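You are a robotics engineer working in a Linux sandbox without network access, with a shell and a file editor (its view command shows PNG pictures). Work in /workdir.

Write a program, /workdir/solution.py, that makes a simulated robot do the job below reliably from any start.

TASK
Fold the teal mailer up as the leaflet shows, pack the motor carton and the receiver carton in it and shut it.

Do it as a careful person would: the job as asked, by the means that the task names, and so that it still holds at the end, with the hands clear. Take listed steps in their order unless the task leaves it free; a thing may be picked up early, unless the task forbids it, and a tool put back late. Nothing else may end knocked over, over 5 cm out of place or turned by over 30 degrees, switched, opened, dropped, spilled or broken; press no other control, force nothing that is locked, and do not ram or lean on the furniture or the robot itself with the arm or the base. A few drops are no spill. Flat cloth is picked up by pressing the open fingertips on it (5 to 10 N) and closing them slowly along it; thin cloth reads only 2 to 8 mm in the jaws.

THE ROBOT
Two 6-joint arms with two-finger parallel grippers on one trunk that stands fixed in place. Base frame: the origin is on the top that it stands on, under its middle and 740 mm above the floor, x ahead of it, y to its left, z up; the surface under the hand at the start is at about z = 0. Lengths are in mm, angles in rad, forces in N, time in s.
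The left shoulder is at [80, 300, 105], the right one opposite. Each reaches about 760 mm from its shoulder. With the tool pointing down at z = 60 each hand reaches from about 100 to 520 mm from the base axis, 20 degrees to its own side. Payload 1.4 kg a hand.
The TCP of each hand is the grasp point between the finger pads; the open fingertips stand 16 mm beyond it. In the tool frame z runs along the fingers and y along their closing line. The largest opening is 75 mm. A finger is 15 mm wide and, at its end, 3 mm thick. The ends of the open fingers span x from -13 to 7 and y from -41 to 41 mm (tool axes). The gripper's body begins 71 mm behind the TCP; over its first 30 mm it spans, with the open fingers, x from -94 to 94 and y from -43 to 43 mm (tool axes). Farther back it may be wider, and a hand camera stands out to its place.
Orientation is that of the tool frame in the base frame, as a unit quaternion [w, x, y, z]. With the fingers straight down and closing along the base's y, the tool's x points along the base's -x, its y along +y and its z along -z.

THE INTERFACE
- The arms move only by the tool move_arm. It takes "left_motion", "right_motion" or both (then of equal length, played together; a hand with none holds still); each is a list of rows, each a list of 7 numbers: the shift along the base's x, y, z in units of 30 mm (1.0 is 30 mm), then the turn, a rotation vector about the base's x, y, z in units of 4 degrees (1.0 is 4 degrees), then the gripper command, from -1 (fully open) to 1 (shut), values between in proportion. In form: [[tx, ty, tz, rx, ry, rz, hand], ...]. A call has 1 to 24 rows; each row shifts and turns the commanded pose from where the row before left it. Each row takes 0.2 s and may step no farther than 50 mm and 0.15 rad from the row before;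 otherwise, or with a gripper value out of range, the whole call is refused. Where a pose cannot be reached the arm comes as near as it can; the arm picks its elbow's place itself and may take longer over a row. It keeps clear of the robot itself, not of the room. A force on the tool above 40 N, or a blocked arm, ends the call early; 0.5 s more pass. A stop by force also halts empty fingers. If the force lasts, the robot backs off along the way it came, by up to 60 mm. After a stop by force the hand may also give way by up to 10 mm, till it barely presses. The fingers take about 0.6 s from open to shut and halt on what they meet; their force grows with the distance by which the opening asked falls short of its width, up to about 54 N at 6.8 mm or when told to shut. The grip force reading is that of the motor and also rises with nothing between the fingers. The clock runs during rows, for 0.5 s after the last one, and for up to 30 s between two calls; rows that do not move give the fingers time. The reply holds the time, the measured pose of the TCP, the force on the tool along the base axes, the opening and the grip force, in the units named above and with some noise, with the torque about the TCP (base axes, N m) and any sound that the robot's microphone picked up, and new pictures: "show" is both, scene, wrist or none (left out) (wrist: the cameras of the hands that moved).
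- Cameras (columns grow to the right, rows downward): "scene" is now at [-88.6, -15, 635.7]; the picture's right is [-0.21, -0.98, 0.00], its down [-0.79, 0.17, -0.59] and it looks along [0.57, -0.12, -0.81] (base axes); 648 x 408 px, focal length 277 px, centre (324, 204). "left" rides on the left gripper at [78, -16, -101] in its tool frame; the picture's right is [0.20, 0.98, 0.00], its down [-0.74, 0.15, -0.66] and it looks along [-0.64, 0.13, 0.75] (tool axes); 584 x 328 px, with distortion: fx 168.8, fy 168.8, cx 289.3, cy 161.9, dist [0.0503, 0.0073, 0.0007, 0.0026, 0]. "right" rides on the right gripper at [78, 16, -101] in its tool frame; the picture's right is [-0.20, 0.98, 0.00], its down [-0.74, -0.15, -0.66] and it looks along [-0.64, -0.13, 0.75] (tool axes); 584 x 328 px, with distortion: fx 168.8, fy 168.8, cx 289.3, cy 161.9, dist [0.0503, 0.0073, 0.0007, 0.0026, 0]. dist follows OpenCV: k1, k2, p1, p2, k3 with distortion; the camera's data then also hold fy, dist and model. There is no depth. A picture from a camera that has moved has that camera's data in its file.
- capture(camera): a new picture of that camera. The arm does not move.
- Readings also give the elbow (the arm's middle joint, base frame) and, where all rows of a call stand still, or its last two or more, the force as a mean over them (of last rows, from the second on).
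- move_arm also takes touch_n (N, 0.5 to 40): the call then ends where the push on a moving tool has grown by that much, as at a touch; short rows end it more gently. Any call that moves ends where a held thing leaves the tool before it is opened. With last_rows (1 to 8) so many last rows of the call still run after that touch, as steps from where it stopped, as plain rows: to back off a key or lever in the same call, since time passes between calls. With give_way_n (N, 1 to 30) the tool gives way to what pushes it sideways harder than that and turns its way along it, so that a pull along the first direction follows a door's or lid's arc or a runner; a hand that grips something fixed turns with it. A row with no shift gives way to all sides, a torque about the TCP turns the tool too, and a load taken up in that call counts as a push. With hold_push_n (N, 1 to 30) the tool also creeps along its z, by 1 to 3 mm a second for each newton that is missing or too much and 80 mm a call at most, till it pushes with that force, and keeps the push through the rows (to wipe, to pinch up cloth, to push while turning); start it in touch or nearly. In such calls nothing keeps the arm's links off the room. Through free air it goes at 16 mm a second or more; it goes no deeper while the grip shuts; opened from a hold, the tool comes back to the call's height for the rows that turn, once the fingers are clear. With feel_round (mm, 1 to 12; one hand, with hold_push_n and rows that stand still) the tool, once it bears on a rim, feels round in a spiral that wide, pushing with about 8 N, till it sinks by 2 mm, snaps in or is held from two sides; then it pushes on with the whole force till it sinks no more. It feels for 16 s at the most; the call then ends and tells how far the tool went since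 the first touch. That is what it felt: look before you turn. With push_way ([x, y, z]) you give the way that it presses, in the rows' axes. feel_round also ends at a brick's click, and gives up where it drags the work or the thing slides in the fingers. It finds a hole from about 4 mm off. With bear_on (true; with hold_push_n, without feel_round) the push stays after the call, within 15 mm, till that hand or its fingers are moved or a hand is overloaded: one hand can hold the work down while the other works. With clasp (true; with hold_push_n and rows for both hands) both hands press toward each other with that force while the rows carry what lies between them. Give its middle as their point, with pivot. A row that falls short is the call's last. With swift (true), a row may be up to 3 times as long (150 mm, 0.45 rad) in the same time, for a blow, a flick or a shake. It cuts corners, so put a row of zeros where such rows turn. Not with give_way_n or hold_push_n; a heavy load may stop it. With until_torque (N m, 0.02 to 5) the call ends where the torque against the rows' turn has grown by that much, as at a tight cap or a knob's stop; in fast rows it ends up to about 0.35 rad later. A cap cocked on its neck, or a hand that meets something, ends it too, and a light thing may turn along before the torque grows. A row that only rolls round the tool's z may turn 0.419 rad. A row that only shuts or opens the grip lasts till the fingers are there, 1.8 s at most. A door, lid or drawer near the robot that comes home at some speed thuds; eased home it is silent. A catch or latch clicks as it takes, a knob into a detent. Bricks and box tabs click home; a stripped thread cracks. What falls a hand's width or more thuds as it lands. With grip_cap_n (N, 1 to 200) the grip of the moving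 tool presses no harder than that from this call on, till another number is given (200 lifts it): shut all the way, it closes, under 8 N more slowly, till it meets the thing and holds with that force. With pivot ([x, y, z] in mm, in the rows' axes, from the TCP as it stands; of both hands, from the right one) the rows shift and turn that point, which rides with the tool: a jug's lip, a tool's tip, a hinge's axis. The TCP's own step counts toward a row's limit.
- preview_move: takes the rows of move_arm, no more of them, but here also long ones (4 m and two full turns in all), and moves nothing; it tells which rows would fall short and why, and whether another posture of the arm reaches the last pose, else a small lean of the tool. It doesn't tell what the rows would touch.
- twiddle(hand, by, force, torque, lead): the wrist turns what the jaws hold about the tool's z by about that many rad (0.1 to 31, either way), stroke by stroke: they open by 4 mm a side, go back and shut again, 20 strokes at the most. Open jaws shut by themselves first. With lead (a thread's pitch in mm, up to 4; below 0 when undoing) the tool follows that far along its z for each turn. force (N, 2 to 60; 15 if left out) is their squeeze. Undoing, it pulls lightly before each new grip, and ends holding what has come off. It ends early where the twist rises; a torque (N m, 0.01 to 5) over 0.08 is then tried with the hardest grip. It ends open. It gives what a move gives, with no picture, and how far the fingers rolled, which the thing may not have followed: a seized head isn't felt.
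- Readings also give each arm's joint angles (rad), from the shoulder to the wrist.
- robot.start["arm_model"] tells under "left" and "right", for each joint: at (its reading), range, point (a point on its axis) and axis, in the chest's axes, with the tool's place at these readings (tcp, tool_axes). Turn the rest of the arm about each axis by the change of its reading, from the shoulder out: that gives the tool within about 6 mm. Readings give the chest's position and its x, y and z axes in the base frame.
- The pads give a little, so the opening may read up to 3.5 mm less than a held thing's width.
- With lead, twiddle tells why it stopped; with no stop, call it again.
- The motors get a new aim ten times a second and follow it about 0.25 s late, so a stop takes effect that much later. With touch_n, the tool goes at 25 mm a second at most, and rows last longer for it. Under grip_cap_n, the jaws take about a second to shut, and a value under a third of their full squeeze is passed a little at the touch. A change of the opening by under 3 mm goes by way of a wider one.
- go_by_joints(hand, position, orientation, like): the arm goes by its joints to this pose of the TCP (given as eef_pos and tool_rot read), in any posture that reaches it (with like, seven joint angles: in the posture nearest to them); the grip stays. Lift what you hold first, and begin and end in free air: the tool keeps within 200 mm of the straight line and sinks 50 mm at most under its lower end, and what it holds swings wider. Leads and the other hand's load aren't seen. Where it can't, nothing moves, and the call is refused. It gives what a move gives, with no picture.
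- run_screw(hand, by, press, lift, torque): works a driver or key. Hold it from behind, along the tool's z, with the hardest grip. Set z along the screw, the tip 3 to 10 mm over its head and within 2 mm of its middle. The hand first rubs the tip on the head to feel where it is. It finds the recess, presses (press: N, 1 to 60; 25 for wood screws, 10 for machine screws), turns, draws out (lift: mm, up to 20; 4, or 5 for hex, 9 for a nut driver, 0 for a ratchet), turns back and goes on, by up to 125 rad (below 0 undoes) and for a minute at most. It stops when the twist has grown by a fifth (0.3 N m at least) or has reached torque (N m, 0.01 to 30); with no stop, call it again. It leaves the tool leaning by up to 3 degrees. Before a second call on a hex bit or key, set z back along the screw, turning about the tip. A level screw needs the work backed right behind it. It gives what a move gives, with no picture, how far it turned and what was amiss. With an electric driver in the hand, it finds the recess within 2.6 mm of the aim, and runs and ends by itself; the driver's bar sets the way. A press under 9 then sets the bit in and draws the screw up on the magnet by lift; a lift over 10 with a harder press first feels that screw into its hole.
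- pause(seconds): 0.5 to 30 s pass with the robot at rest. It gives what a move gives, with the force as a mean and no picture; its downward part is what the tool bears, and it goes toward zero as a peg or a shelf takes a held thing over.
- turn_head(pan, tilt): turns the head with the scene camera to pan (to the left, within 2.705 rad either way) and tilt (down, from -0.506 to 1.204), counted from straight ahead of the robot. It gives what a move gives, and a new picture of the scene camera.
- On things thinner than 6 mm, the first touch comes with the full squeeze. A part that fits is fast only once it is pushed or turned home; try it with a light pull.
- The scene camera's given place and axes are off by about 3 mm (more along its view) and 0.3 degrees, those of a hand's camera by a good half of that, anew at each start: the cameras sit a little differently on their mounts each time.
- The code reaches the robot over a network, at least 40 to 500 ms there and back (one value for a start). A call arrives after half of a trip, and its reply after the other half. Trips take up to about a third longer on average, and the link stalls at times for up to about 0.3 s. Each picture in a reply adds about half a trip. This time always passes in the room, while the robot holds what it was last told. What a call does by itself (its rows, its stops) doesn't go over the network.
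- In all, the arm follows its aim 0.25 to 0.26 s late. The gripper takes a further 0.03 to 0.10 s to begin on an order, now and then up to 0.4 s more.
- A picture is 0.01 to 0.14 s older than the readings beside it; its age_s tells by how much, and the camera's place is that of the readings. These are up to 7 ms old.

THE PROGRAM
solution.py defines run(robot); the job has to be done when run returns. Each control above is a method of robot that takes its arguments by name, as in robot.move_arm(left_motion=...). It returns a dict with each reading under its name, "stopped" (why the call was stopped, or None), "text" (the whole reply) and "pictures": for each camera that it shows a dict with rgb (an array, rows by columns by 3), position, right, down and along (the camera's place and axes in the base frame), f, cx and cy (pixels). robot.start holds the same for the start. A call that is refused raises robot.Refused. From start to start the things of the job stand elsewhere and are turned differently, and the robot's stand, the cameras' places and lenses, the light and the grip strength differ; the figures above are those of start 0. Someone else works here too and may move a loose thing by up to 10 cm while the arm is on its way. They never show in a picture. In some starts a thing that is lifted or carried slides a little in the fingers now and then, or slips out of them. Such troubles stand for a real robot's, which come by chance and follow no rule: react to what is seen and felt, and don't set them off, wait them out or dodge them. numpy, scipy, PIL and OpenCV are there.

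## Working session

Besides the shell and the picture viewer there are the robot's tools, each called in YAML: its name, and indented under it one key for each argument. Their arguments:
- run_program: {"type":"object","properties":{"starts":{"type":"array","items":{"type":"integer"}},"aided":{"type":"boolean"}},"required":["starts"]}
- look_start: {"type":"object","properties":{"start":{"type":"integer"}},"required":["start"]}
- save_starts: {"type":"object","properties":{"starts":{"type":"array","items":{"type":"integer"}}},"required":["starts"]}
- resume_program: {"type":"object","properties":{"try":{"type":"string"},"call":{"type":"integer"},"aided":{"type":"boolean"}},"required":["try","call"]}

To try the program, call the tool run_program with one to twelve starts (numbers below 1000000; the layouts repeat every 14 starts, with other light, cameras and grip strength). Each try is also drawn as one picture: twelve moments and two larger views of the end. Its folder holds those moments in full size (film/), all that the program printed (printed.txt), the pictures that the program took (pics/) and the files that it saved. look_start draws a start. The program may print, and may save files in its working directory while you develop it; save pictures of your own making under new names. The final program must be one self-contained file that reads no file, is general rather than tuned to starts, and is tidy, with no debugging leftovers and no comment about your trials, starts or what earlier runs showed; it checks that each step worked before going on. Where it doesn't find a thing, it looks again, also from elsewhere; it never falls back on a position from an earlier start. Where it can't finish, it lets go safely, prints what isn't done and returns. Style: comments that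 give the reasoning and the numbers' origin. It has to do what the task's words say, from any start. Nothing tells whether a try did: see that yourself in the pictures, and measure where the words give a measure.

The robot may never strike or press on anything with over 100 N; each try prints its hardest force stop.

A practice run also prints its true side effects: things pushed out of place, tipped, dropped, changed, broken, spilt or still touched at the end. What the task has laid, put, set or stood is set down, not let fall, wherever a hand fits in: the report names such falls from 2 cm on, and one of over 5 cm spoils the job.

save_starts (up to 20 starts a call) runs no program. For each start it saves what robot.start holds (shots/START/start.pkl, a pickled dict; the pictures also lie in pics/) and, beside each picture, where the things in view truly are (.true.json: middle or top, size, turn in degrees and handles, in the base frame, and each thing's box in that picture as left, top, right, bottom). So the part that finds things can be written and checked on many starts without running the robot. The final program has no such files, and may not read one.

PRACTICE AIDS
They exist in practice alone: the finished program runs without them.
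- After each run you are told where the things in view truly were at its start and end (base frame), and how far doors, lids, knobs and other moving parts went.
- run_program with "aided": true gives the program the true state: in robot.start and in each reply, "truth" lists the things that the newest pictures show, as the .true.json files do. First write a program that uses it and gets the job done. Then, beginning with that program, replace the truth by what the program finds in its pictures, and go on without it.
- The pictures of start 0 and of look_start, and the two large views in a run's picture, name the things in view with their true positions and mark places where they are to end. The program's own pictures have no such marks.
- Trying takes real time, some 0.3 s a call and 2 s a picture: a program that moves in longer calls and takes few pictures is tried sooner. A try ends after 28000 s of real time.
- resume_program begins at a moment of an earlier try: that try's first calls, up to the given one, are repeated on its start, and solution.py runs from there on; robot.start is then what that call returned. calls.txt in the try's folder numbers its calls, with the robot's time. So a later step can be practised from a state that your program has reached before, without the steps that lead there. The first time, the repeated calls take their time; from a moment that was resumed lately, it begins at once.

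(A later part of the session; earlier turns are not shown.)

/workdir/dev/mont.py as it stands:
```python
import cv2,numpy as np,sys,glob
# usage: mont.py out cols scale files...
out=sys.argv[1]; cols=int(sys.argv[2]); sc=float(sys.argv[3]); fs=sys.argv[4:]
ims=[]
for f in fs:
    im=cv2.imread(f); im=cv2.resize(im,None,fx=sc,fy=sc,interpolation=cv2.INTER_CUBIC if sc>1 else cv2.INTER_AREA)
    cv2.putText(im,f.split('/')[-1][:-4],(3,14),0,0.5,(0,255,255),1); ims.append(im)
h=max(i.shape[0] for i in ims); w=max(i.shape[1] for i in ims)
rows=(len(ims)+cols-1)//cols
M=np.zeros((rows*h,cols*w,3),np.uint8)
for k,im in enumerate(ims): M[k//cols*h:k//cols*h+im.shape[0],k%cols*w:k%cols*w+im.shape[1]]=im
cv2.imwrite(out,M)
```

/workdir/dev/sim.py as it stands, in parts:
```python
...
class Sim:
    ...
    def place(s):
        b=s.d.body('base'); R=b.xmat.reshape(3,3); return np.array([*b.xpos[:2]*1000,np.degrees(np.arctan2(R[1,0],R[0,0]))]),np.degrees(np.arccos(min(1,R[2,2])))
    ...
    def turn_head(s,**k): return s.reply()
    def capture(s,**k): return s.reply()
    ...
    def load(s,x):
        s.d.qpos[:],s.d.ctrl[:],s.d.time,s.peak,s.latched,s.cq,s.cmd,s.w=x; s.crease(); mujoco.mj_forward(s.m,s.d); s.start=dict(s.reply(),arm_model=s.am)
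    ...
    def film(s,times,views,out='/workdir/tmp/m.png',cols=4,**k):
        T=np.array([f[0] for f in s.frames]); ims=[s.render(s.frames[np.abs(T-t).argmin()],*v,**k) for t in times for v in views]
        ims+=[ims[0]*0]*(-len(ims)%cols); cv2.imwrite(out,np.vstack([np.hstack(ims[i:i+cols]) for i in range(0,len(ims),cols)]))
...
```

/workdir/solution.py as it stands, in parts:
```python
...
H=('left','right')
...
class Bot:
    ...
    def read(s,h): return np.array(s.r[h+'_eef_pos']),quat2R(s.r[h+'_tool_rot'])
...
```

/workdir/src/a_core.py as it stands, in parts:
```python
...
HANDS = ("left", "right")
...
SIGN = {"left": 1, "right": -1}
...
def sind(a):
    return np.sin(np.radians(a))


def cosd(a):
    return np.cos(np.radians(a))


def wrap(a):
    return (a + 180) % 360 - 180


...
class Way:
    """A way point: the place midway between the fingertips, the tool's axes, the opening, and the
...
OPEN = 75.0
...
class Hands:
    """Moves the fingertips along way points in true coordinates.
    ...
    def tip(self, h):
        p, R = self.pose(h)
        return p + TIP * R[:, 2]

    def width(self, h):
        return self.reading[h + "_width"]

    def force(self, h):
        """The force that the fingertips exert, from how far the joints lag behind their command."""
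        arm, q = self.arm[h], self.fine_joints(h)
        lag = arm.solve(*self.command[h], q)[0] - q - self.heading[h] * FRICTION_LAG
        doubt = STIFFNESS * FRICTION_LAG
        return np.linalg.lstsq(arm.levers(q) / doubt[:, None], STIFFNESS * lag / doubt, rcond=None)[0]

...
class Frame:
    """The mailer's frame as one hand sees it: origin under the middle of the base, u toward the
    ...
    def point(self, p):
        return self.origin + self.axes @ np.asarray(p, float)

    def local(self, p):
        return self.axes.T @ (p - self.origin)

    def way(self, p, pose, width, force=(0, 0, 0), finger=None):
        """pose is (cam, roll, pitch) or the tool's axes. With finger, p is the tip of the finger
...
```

View /workdir/tmp/m.png

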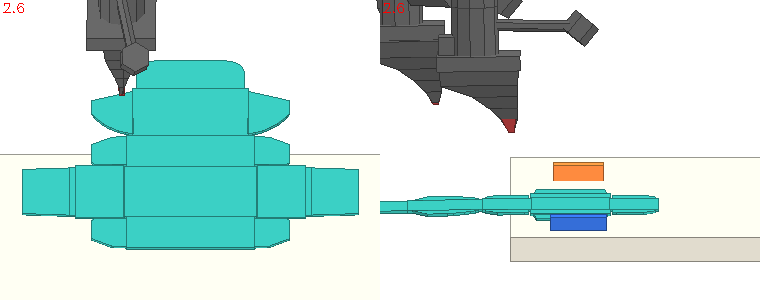

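```bash
cd /workdir/dev; cat > devkit.py <<'E'
import pickle, time, os
np.set_printoptions(precision=1,suppress=True,linewidth=200)
DQ6={'left':[0.9,-0.3,0.6,-1.9,1.2,4.2],'right':[0.1,-0.1,0.1,0,0.1,-0.55]}
LOG=[None]; VERB=[2]
def log(*a):
    if LOG[0] is None: LOG[0]=open('log.txt','w')
    print(*a,file=LOG[0],flush=True)
def short(n):
    n=n[12:]
    for a,b in(('left ','L'),('right ','R'),('inner wall','in'),('outer wall','out'),('wall top','top'),('front ear','fe'),('back ear','be'),('lid wing','wing'),('tuck flap','tuck'),(' wall',''),(' ','')): n=n.replace(a,b)
    return n
class DevHands(Hands):
    def __init__(s,robot,dq=None,resume=None):
        s.sim=hasattr(robot,'advance'); s.n=0; s.truth={}; s.hist=[]; s.place=np.zeros(3); s.extra={}
        if resume:
            am,hist=pickle.load(open(f'/workdir/runs/{resume[0]}/hist.pkl','rb')); robot.start['arm_model']=am
            s.hist=[e for e in hist if e['n']<=resume[1]]; e=s.hist[-1]
            for k,v in e['r'].items(): robot.start.setdefault(k,v)
        Hands.__init__(s,robot); s.am=robot.start['arm_model']
        if dq:
            for h in HANDS: s.arm[h].offset=np.radians(dq[h]); s.goal[h]=Way(s.tip(h),s.pose(h)[1],OPEN,np.zeros(3))
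        if resume:
            s.n=e['n']; s.command=dict(e['command']); s.heading=dict(e['heading']); s.goal={h:Way(*g) for h,g in e['goal'].items()}; s.truth=dict(e['truth']); s.extra=e.get('extra',{})
            for h in HANDS: s.arm[h].offset=e['offset'][h]
        s.note(robot.start)
    def note(s,r):
        for t in r.get('truth',[]): s.truth[t['name']]=dict(t,n=s.n)
        if s.sim: s.place=s.robot.place()[0]
        elif 'teal mailer' in s.truth: m=s.truth['teal mailer']; s.place=np.array([*m['centre'][:2],wrap(m['yaw']+90)])
    def take(s,r):
        s.n+=1; s.note(r); Hands.take(s,r); s.last=r
        if not s.sim:
            ex=[l for l in r['text'].split('\n') if l and not any(k in l.split(':')[0] for k in('left_','right_','chest','head pan','allow a turn','pictures','taken','truth')) and not l.startswith('t:')]
            if ex: log('  TEXT',ex)
        return r
    def keep(s):
        if s.sim: return
        if s.hist and s.hist[-1]['n']==s.n: s.hist.pop()
        s.hist.append(dict(n=s.n,command=dict(s.command),heading=dict(s.heading),goal={h:(g.tip,g.R,g.width,g.force) for h,g in s.goal.items()},truth=dict(s.truth),offset={h:s.arm[h].offset.copy() for h in HANDS},extra=pickle.loads(pickle.dumps(s.extra)),r={k:v for k,v in s.reading.items() if k not in('pictures','arm_model')}))
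        pickle.dump((s.am,s.hist),open('hist.pkl','wb'))
    def out_of_reach(s,h,goal,miss,q):
        if getattr(s,'un',None)!=(s.n,h): log('  UNREACH',h,goal.tip,round(miss,1),np.round(q,2).tolist())
        s.un=(s.n,h)
    def send(s,rows,options):
        ok=Hands.send(s,rows,options); s.keep(); return ok
    def go(s,moves,step=35,rest=0,**o):
        ok=Hands.go(s,moves,step,rest,**o)
        if VERB[0]>1:
          for h in moves:
            f=Frame(s.place,h); t=s.tip(h)
            log(f"#{s.n} t{s.reading['t']:.1f}",h[0],f.local(t),'err',f.axes.T@(t-s.goal[h].tip),'F',f.axes.T@s.force(h),'w',s.width(h))
        if (s.sim and VERB[0]>1) or o.get('show'): s.report()
        return ok
    def angles(s):
        if s.sim: return s.robot.angles()
        return {short(n):t['now'] for n,t in sorted(s.truth.items()) if 'now' in t and n.startswith('teal') and t['n']==s.n}
    def report(s):
        tilt=s.robot.place()[1] if s.sim else s.truth['teal mailer']['tilt']
        x=''
        if s.sim: x='| '+' '.join(f'{k}:{v:.0f}' for k,v in s.robot.touch.items()); s.robot.touch={}
        log('    ',s.place,f'tilt {tilt:.0f}',' '.join(f'{n}={a:.0f}' for n,a in s.angles().items() if abs(a)>1.5),x)
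    def look(s,c='scene'):
        if not s.sim: s.take(s.robot.capture(camera=c)); s.keep(); s.report()
    def head(s,pan,tilt): s.take(s.robot.turn_head(pan=pan,tilt=tilt)); s.keep()
E
cat > mk.sh <<'E'
#!/bin/bash
cd /workdir/dev; cat "$@" > /workdir/solution.py; python3 -m py_compile /workdir/solution.py
E
cat > rs.py <<'E'
# run a built program on the replica: python3 rs.py files...  (the last defines test(Sim))
import sys
src=''.join(open(f).read() for f in sys.argv[1:] if f.endswith('.py')); ARGS=[a for a in sys.argv[1:] if not a.endswith('.py')]
open('/workdir/tmp/built.py','w').write(src)
from sim import Sim
exec(compile(src,'/workdir/tmp/built.py','exec')); LOG[0]=sys.stdout; test()
E
cat > x1.py <<'E'
def stroke(H,goal,pose,N=3.,r=75):
    now=H.place; spin=wrap(goal[2]-now[2])
    mid=lambda p:Frame(p,'left').point([50,0,0])
    c0,c1=mid(now),mid(goal); ways={}
    def at(h,k,z,F=0):
        a=90*SIGN[h]+spin*(k-.5); p=c0+k*(c1-c0)+r*np.array([cosd(a),sind(a),0])+[0,0,z]
        return Frame((p[0],p[1],0),h).way((0,0,z),pose,0,(0,0,-F))
    H.go({h:at(h,0,30) for h in HANDS})
    H.go({h:[at(h,0,8),at(h,0,3,N)] for h in HANDS},step=12,rest=1)
    H.go({h:[at(h,k,3,N) for k in np.linspace(0,1,9)[1:]] for h in HANDS},step=15,rest=1)
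    H.go({h:[at(h,1,3),at(h,1,30)] for h in HANDS},step=15)
    H.look()
def body(H):
    H.head(0,1.2)
    H.go({h:Frame((260,0,0),h).way((0,170,90),(180,20,0),0) for h in HANDS})
    for pose,yaw in (((180,18,0),125),((110,0,20),60),((180,18,0),0)):
        c=np.array([250,-45.])-50*np.array([cosd(yaw),sind(yaw)])
        log('goal',c,yaw); stroke(H,(*c,yaw),pose)
def run(robot): body(DevHands(robot,DQ6))
def test():
    S=Sim((261,-83,189),405); body(DevHands(S)); S.film([5.5,8,12,15,20,23],[(180,50)],cols=3,sc=0.7)
E
python3 rs.py ../src/a_core.py devkit.py x1.py
```

```text
#2 t1.8 l [ -37.4 -249.7   90.4] err [1.2 0.3 0.4] F [-0.3 -0.3  0.7] w 0
#2 t1.8 r [ 15.7 -85.1  90.4] err [1.1 0.7 0.4] F [-0.2 -0.4  0.8] w 0
     [ 261.  -83. -171.] tilt 0  | 
goal [278.7 -86. ] 125
#3 t3.5 l [ 81.6 -68.3  28.6] err [ 2.3  0.8 -1.4] F [-0.8 -0.8  2.1] w 0
#3 t3.5 r [ 23.6 -69.2  26.9] err [ 2.9 -0.1 -3.1] F [-0.3 -0.8  2.3] w 0
     [ 261.  -83. -171.] tilt 0  | 
#4 t4.6 l [ 82.5 -72.8   3.7] err [ 3.2 -3.7  0.7] F [-0.5  0.6 -2.7] w 0
#4 t4.6 r [ 23.9 -70.4   3.7] err [ 3.2 -1.3  0.7] F [-0.5  0.4 -3.3] w 0
     [ 261.  -83. -171.] tilt 0  | l_pad/back:9 r_pad/base:11
#5 t7.9 l [ 47.9 -82.9   4. ] err [14.2  4.8  1. ] F [-1.9 -0.9 -4.3] w 0
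#5 t7.9 r [ 47.7 -55.2   3.8] err [-11.3   4.9   0.8] F [ 1.8  0.1 -2.7] w 0
     [287.7 -75.4 157.7] tilt 0  | l_pad/back:10 r_pad/base:18 l_pad/Rbe:10 l_pad/Rout:14 r_pad/back:2
#6 t8.8 l [ 34.1 -84.2  34.4] err [-1.   2.9  4.4] F [-0.2  0.1 -2. ] w 0
#6 t8.8 r [ 56.2 -60.7  30.6] err [-3.4  0.2  0.6] F [0.7 0.3 0. ] w 0
     [288.7 -75.3 157.4] tilt 0  | l_pad/Rout:3 r_pad/base:1 r_pad/back:2
goal [225.  -88.3] 60
#7 t11.3 l [122.1 -23.   30.1] err [1.1 1.  0.1] F [-0.1 -0.1 -0. ] w 0
#7 t11.3 r [-20.8 -23.5  30.1] err [0.2 0.5 0.1] F [-0.1 -0.1  0. ] w 0
     [288.7 -75.3 157.4] tilt 0  | 
#8 t12.4 l [125.1 -26.2   3.7] err [ 4.  -2.2  0.7] F [-0.9  0.7 -4.5] w 0
#8 t12.4 r [-18.4 -27.9   3.7] err [ 2.6 -3.8  0.7] F [-0.4  1.  -4.4] w 0
     [288.7 -75.3 157.4] tilt 0  | l_pad/lid:10 r_pad/base:10
#9 t16.1 l [ 91.5 -59.5   3.7] err [22.8 11.3  0.7] F [-3.5 -1.7 -7. ] w 0
#9 t16.1 r [ 56.6 -74.3   3.8] err [-7.   4.9  0.8] F [ 1.6 -0.7 -3.2] w 0
     [295.2 -93.5 129.3] tilt 0  | l_pad/lid:11 r_pad/base:9 l_pad/back:17 r_pad/back:5
#10 t17.0 l [ 69.1 -67.6  33.7] err [-2.2  2.6  3.7] F [-0.2 -0.5 -1.5] w 0
#10 t17.0 r [ 61.2 -77.1  31.8] err [-2.4  2.5  1.8] F [ 0.8 -0.  -1.3] w 0
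     [295.6 -95.  128.4] tilt 0  | l_pad/back:6 r_pad/back:2
goal [200. -45.] 0
#11 t19.5 l [118.   33.2  29.9] err [ 0.5  0.6 -0.1] F [-0.  -0.2  0.3] w 0
#11 t19.5 r [-19.   32.5  29.1] err [-1.4 -0.1 -0.9] F [ 0.4  0.1 -0.5] w 0
     [295.6 -95.  128.4] tilt 0  | l_rail/right_rail:5 l_m5/right_m5:47
#12 t20.6 l [121.7  33.1   3.7] err [4.2 0.4 0.7] F [-0.9  0.2 -3.8] w 0
#12 t20.6 r [-17.9  29.3   3.8] err [-0.4 -3.4  0.8] F [ 0.5  0.7 -4.8] w 0
     [295.6 -95.  128.4] tilt 0  | l_pad/lid:7 r_pad/base:7
#13 t24.3 l [103.9 -30.5   3.9] err [13.6 15.5  0.9] F [-2.6 -1.7 -5.2] w 0
#13 t24.3 r [ 19.8 -77.6   3.8] err [-4.7 11.2  0.8] F [ 2.9 -2.2 -5.5] w 0
     [ 271.3 -102.4   89.8] tilt 0  | l_pad/lid:15 r_pad/base:23 l_pad/back:18
#14 t25.2 l [ 91.3 -46.   33.6] err [-1.4 -1.5  3.6] F [-0.2  0.1 -0.7] w 0
#14 t25.2 r [ 24.  -85.8  30.7] err [-0.4  3.3  0.7] F [ 0.4 -0.6  0.2] w 0
     [ 271.  -104.    88.7] tilt 0  | l_pad/back:6 r_pad/base:7
```

```bash
cd /workdir; ls; ls src dev; cat src/a_core.py
```

```text
__pycache__
dev
pics
runs
shots
solution.py
src
start0
tmp
dev:
base.py
c1.py
c2.py
c3.py
devkit.py
e1.py
e2.py
e3.py
e4.py
flat.py
j1.py
kin.py
l.sh
mk.sh
mont.py
rect.py
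rs.py
sim.py
t.py
x1.py

src:
a_core.py
import cv2
import numpy as np
from scipy.ndimage import map_coordinates
from scipy.optimize import least_squares
from scipy.spatial.transform import Rotation

HANDS = ("left", "right")
OTHER = {"left": "right", "right": "left"}
SIGN = {"left": 1, "right": -1}
UP = np.array([0.0, 0.0, 1.0])


class GiveUp(Exception):
    """A step could not be completed."""


# --------------------------------------------------------------------------- geometry

def unit(v):
    v = np.asarray(v, float)
    return v / np.linalg.norm(v)


def turn(v):
    """Rotation matrix of a rotation vector (rad)."""
    x, y, z = v
    a = np.sqrt(x * x + y * y + z * z)
    K = np.array([[0, -z, y], [z, 0, -x], [-y, x, 0]], float)
    if a < 1e-9:
        return np.eye(3) + K
    return np.eye(3) + np.sin(a) / a * K + (1 - np.cos(a)) / a ** 2 * K @ K


def turn_deg(axis, angle):
    return turn(np.asarray(axis, float) * np.radians(angle))


def turn_between(A, B):
    """Rotation vector that takes the axes A to the axes B."""
    return Rotation.from_matrix(B @ A.T).as_rotvec()


def orthonormal(M):
    U, _, V = np.linalg.svd(M)
    return U @ V


def sind(a):
    return np.sin(np.radians(a))


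def cosd(a):
    return np.cos(np.radians(a))


def wrap(a):
    return (a + 180) % 360 - 180


def attitude(cam, roll=0, pitch=0):
    """Tool axes for a hand that points down.

    cam is the bearing of the hand's camera side (the tool's x, the straight side of the fingers).
    pitch leans the hand's top toward that side; roll then leans it toward the bearing cam - 90.
    The closing line stays in the upright plane square to cam.
    """
    down = np.diag([1.0, -1.0, -1.0])
    return turn_deg(UP, cam) @ turn_deg([1, 0, 0], roll) @ turn_deg([0, 1, 0], pitch) @ down


class Way:
    """A way point: the place midway between the fingertips, the tool's axes, the opening, and the
    force that the tips are to press with. What is None stays as it was."""

    def __init__(self, tip=None, R=None, width=None, force=None):
        self.tip = None if tip is None else np.asarray(tip, float)
        self.R = R
        self.width = width
        self.force = None if force is None else np.asarray(force, float)

    def after(self, last):
        pick = lambda a, b: b if a is None else a
        return Way(pick(self.tip, last.tip), pick(self.R, last.R),
                   pick(self.width, last.width), pick(self.force, last.force))


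# --------------------------------------------------------------------------- arms

TIP = 16.0                      # fingertips beyond the TCP
OPEN = 75.0
JOINTS = [0, 1, 3, 4, 5, 6]     # the third of the seven readings is a dummy
# Joint stiffness (N m/rad) and the lag that friction causes (rad), both from the difference
# between commanded and measured joint angles under known loads and in free motion.
STIFFNESS = np.array([80.0, 80.0, 80.0, 10.0, 10.0, 10.0])
FRICTION_LAG = np.radians([0.25, 0.6, 0.65, 0.65, 0.5, 0.3])


class Arm:
    """One arm's kinematics. The true joint angles are the readings plus `offset`."""

    def __init__(self, model, chest):
        self.at = np.array(model["at"])[JOINTS]
        self.limits = np.array(model["range"])[JOINTS]
        self.points = np.array(model["point"])[JOINTS] + chest
        self.axes = np.array([unit(a) for a in np.array(model["axis"])[JOINTS]])
        self.tcp = np.array(model["tcp"]) + chest
        self.R = orthonormal(np.array(model["tool_axes"]).T)
        self.offset = np.zeros(6)

    def chain(self, q):
        """TCP, tool axes, and each joint's point and axis at the joint angles q."""
        R, t = np.eye(3), np.zeros(3)
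        points, axes = np.empty((6, 3)), np.empty((6, 3))
        for i in range(6):
            points[i], axes[i] = R @ self.points[i] + t, R @ self.axes[i]
            R = R @ turn(self.axes[i] * (q[i] - self.at[i]))
            t = points[i] - R @ self.points[i]
        return R @ self.tcp + t, R @ self.R, points, axes

    def pose(self, q):
        return self.chain(q)[:2]

    def solve(self, p, R, q, margin=None):
        """Joint angles for a TCP pose, starting from q, and the error left (mm; 150 mm a rad).
        With a margin the readings stay that far within their limits."""
        q = np.array(q, float)
        for _ in range(50):
            now, R_now, points, axes = self.chain(q)
            error = np.r_[p - now, 150 * turn_between(R_now, R)]
            if np.abs(error).max() < 0.02:
                break
            J = np.vstack([np.cross(axes, now - points).T, 150 * axes.T])
            step = np.linalg.solve(J.T @ J + 25 * np.eye(6), J.T @ error)
            q = q + step * min(1, 0.4 / np.abs(step).max())
            if margin is not None:
                q = np.clip(q, self.limits[:, 0] + self.offset + margin, self.limits[:, 1] + self.offset - margin)
        return q, np.linalg.norm(error)

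    def levers(self, q):
        """Joint torque (N m) for each newton at the fingertips: 6 x 3."""
        p, R, points, axes = self.chain(q)
        return np.cross(axes, p + TIP * R[:, 2] - points) / 1000


class Hands:
    """Moves the fingertips along way points in true coordinates.

    The joints are soft, so each row's command is the wanted posture plus what friction and the
    wanted contact force will take away from it.
    """

    def __init__(self, robot):
        self.robot = robot
        self.reading = dict(robot.start)
        chest = np.array(self.reading["chest position"])
        self.arm = {h: Arm(robot.start["arm_model"][h], chest) for h in HANDS}
        self.command = {h: self.read_pose(h) for h in HANDS}
        self.heading = {h: np.zeros(6) for h in HANDS}      # each joint's last direction, -1 to 1
        self.goal = {h: Way(self.tip(h), self.pose(h)[1], OPEN, np.zeros(3)) for h in HANDS}

    def joints(self, h):
        return np.array(self.reading[h + "_joint angles"])[JOINTS]

    def read_pose(self, h):
        w, x, y, z = self.reading[h + "_tool_rot"]
        return np.array(self.reading[h + "_eef_pos"]), Rotation.from_quat([x, y, z, w]).as_matrix()

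    def fine_joints(self, h):
        """The pose reading has more digits than the joint readings."""
        return self.arm[h].solve(*self.read_pose(h), self.joints(h))[0]

    def pose(self, h):
        return self.arm[h].pose(self.fine_joints(h) + self.arm[h].offset)

    def tip(self, h):
        p, R = self.pose(h)
        return p + TIP * R[:, 2]

    def width(self, h):
        return self.reading[h + "_width"]

    def force(self, h):
        """The force that the fingertips exert, from how far the joints lag behind their command."""
        arm, q = self.arm[h], self.fine_joints(h)
        lag = arm.solve(*self.command[h], q)[0] - q - self.heading[h] * FRICTION_LAG
        doubt = STIFFNESS * FRICTION_LAG
        return np.linalg.lstsq(arm.levers(q) / doubt[:, None], STIFFNESS * lag / doubt, rcond=None)[0]

    def take(self, reply):
        self.reading.update(reply)
        return reply

    def plan(self, h, ways, step):
        """Cuts the way into rows. Each is (commanded pose, goal, joint headings)."""
        arm, last, heading = self.arm[h], self.goal[h], self.heading[h]
        q = arm.solve(last.tip - TIP * last.R[:, 2], last.R, self.joints(h) + arm.offset, 0.02)[0]
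        rows = []
        for way in ways:
            way = way.after(last)
            spin = turn_between(last.R, way.R)
            count = int(np.ceil(max(1e-6, np.linalg.norm(way.tip - last.tip) / step,
                                    np.linalg.norm(spin) / min(0.115, 0.012 * step),
                                    np.linalg.norm(way.force - last.force) / 4)))
            for k in np.arange(1, count + 1) / count:
                goal = Way(last.tip + k * (way.tip - last.tip), turn(k * spin) @ last.R, way.width,
                           last.force + k * (way.force - last.force))
                before = q
                q, miss = arm.solve(goal.tip - TIP * goal.R[:, 2], goal.R, q, 0.02)
                if miss > 1:
                    self.out_of_reach(h, goal, miss, q)
                heading = np.clip(heading + (q - before) / np.radians(0.05), -1, 1)
                aim = q - arm.offset + heading * FRICTION_LAG + arm.levers(q) @ goal.force / STIFFNESS
                aim = np.clip(aim, arm.limits[:, 0] + 0.003, arm.limits[:, 1] - 0.003)
                rows.append((arm.pose(aim), goal, heading))
            last = way
        return rows

    def out_of_reach(self, h, goal, miss, q):
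        pass

    def go(self, moves, step=35, rest=0, **options):
        """moves maps each hand to a way point or a list of them; step is mm a row (0.2 s)."""
        plans = {h: self.plan(h, w if isinstance(w, list) else [w], step) for h, w in moves.items()}
        count = max(map(len, plans.values())) + rest
        rows, last = [], dict(self.command)
        for i in range(count):
            now = {h: plan[min(i, len(plan) - 1)] for h, plan in plans.items()}
            steps = {h: np.r_[now[h][0][0] - last[h][0], turn_between(last[h][1], now[h][0][1])] for h in now}
            # The interface allows 50 mm and 0.15 rad a row; a longer one is split.
            parts = int(np.ceil(max(max(np.linalg.norm(s[:3]) / 49, np.linalg.norm(s[3:]) / 0.147, 1e-6)
                                    for s in steps.values())))
            for k in np.arange(1, parts + 1) / parts:
                rows.append({h: (s / parts, (last[h][0] + k * s[:3], turn(k * s[3:]) @ last[h][1]), *now[h][1:])
                             for h, s in steps.items()})
            last.update({h: now[h][0] for h in now})
        for i in range(0, len(rows), 24):
            if not self.send(rows[i:i + 24], options):
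                return False
        return True

    def send(self, rows, options):
        motion = {h + "_motion": [[*map(float, row[h][0][:3] / 30), *map(float, np.degrees(row[h][0][3:]) / 4),
                                   float(1 - 2 * row[h][2].width / OPEN)] for row in rows] for h in rows[0]}
        reply = self.take(self.robot.move_arm(**motion, **options))
        for h in rows[0]:
            _, self.command[h], self.goal[h], self.heading[h] = rows[-1][h]
        if reply["stopped"] or any("out of reach" in key for key in reply):
            for h in rows[0]:
                self.command[h], self.heading[h] = self.read_pose(h), np.zeros(6)
                self.goal[h] = Way(self.tip(h), self.pose(h)[1], self.goal[h].width, np.zeros(3))
            return False
        return True


class Frame:
    """The mailer's frame as one hand sees it: origin under the middle of the base, u toward the
    lid, v toward that hand's own side, z up. Both hands can so share one description of a move."""

    def __init__(self, place, hand):
        self.origin = np.array([place[0], place[1], 0.0])
        self.yaw, self.sign = place[2], SIGN[hand]
        self.axes = turn_deg(UP, self.yaw) @ np.diag([1.0, self.sign, 1.0])

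    def point(self, p):
        return self.origin + self.axes @ np.asarray(p, float)

    def local(self, p):
        return self.axes.T @ (p - self.origin)

    def way(self, p, pose, width, force=(0, 0, 0), finger=None):
        """pose is (cam, roll, pitch) or the tool's axes. With finger, p is the tip of the finger
        that lies toward that direction."""
        R = attitude(*pose) if len(np.shape(pose)) == 1 else pose
        R = self.axes @ R @ np.diag([1.0, self.sign, 1.0])
        tip = self.point(p)
        if finger is not None:
            tip = tip - np.sign(R[:, 1] @ self.axes @ finger) * width / 2 * R[:, 1]
        return Way(tip, R, width, self.axes @ np.asarray(force, float))
```

```bash
cd /workdir/dev; cat devkit.py; cat x1.py; cat rs.py; cat mk.sh; cat l.sh
```

```text
import pickle, time, os
np.set_printoptions(precision=1,suppress=True,linewidth=200)
DQ6={'left':[0.9,-0.3,0.6,-1.9,1.2,4.2],'right':[0.1,-0.1,0.1,0,0.1,-0.55]}
LOG=[None]; VERB=[2]
def log(*a):
    if LOG[0] is None: LOG[0]=open('log.txt','w')
    print(*a,file=LOG[0],flush=True)
def short(n):
    n=n[12:]
    for a,b in(('left ','L'),('right ','R'),('inner wall','in'),('outer wall','out'),('wall top','top'),('front ear','fe'),('back ear','be'),('lid wing','wing'),('tuck flap','tuck'),(' wall',''),(' ','')): n=n.replace(a,b)
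    return n
class DevHands(Hands):
    def __init__(s,robot,dq=None,resume=None):
        s.sim=hasattr(robot,'advance'); s.n=0; s.truth={}; s.hist=[]; s.place=np.zeros(3); s.extra={}
        if resume:
            am,hist=pickle.load(open(f'/workdir/runs/{resume[0]}/hist.pkl','rb')); robot.start['arm_model']=am
            s.hist=[e for e in hist if e['n']<=resume[1]]; e=s.hist[-1]
            for k,v in e['r'].items(): robot.start.setdefault(k,v)
        Hands.__init__(s,robot); s.am=robot.start['arm_model']
        if dq:
            for h in HANDS: s.arm[h].offset=np.radians(dq[h]); s.goal[h]=Way(s.tip(h),s.pose(h)[1],OPEN,np.zeros(3))
        if resume:
            s.n=e['n']; s.command=dict(e['command']); s.heading=dict(e['heading']); s.goal={h:Way(*g) for h,g in e['goal'].items()}; s.truth=dict(e['truth']); s.extra=e.get('extra',{})
            for h in HANDS: s.arm[h].offset=e['offset'][h]
        s.note(robot.start)
    def note(s,r):
        for t in r.get('truth',[]): s.truth[t['name']]=dict(t,n=s.n)
        if s.sim: s.place=s.robot.place()[0]
        elif 'teal mailer' in s.truth: m=s.truth['teal mailer']; s.place=np.array([*m['centre'][:2],wrap(m['yaw']+90)])
    def take(s,r):
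        s.n+=1; s.note(r); Hands.take(s,r); s.last=r
        if not s.sim:
            ex=[l for l in r['text'].split('\n') if l and not any(k in l.split(':')[0] for k in('left_','right_','chest','head pan','allow a turn','pictures','taken','truth')) and not l.startswith('t:')]
            if ex: log('  TEXT',ex)
        return r
    def keep(s):
        if s.sim: return
        if s.hist and s.hist[-1]['n']==s.n: s.hist.pop()
        s.hist.append(dict(n=s.n,command=dict(s.command),heading=dict(s.heading),goal={h:(g.tip,g.R,g.width,g.force) for h,g in s.goal.items()},truth=dict(s.truth),offset={h:s.arm[h].offset.copy() for h in HANDS},extra=pickle.loads(pickle.dumps(s.extra)),r={k:v for k,v in s.reading.items() if k not in('pictures','arm_model')}))
        pickle.dump((s.am,s.hist),open('hist.pkl','wb'))
    def out_of_reach(s,h,goal,miss,q):
        if getattr(s,'un',None)!=(s.n,h): log('  UNREACH',h,goal.tip,round(miss,1),np.round(q,2).tolist())
        s.un=(s.n,h)
    def send(s,rows,options):
        ok=Hands.send(s,rows,options); s.keep(); return ok
    def go(s,moves,step=35,rest=0,**o):
        ok=Hands.go(s,moves,step,rest,**o)
        if VERB[0]>1:
          for h in moves:
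            f=Frame(s.place,h); t=s.tip(h)
            log(f"#{s.n} t{s.reading['t']:.1f}",h[0],f.local(t),'err',f.axes.T@(t-s.goal[h].tip),'F',f.axes.T@s.force(h),'w',s.width(h))
        if (s.sim and VERB[0]>1) or o.get('show'): s.report()
        return ok
    def angles(s):
        if s.sim: return s.robot.angles()
        return {short(n):t['now'] for n,t in sorted(s.truth.items()) if 'now' in t and n.startswith('teal') and t['n']==s.n}
    def report(s):
        tilt=s.robot.place()[1] if s.sim else s.truth['teal mailer']['tilt']
        x=''
        if s.sim: x='| '+' '.join(f'{k}:{v:.0f}' for k,v in s.robot.touch.items()); s.robot.touch={}
        log('    ',s.place,f'tilt {tilt:.0f}',' '.join(f'{n}={a:.0f}' for n,a in s.angles().items() if abs(a)>1.5),x)
    def look(s,c='scene'):
        if not s.sim: s.take(s.robot.capture(camera=c)); s.keep(); s.report()
    def head(s,pan,tilt): s.take(s.robot.turn_head(pan=pan,tilt=tilt)); s.keep()
def stroke(H,goal,pose,N=3.,r=75):
    now=H.place; spin=wrap(goal[2]-now[2])
    mid=lambda p:Frame(p,'left').point([50,0,0])
    c0,c1=mid(now),mid(goal); ways={}
    def at(h,k,z,F=0):
        a=90*SIGN[h]+spin*(k-.5); p=c0+k*(c1-c0)+r*np.array([cosd(a),sind(a),0])+[0,0,z]
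        return Frame((p[0],p[1],0),h).way((0,0,z),pose,0,(0,0,-F))
    H.go({h:at(h,0,30) for h in HANDS})
    H.go({h:[at(h,0,8),at(h,0,3,N)] for h in HANDS},step=12,rest=1)
    H.go({h:[at(h,k,3,N) for k in np.linspace(0,1,9)[1:]] for h in HANDS},step=15,rest=1)
    H.go({h:[at(h,1,3),at(h,1,30)] for h in HANDS},step=15)
    H.look()
def body(H):
    H.head(0,1.2)
    H.go({h:Frame((260,0,0),h).way((0,170,90),(180,20,0),0) for h in HANDS})
    for pose,yaw in (((180,18,0),125),((110,0,20),60),((180,18,0),0)):
        c=np.array([250,-45.])-50*np.array([cosd(yaw),sind(yaw)])
        log('goal',c,yaw); stroke(H,(*c,yaw),pose)
def run(robot): body(DevHands(robot,DQ6))
def test():
    S=Sim((261,-83,189),405); body(DevHands(S)); S.film([5.5,8,12,15,20,23],[(180,50)],cols=3,sc=0.7)
# run a built program on the replica: python3 rs.py files...  (the last defines test(Sim))
import sys
src=''.join(open(f).read() for f in sys.argv[1:] if f.endswith('.py')); ARGS=[a for a in sys.argv[1:] if not a.endswith('.py')]
open('/workdir/tmp/built.py','w').write(src)
from sim import Sim
exec(compile(src,'/workdir/tmp/built.py','exec')); LOG[0]=sys.stdout; test()
#!/bin/bash
cd /workdir/dev; cat "$@" > /workdir/solution.py; python3 -m py_compile /workdir/solution.py
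#!/bin/bash
# latest run: log and montage.  l.sh [pattern] [cols] [scale] [tail]
R=$(ls -d /workdir/runs/* | tail -1); echo $R; cat $R/log.txt
if [ -n "$1" ]; then python3 /workdir/dev/mont.py /workdir/tmp/m.png ${2:-3} ${3:-0.8} $(ls $R/pics/*.png | grep -E "$1" | tail -${4:-9}); fi
```

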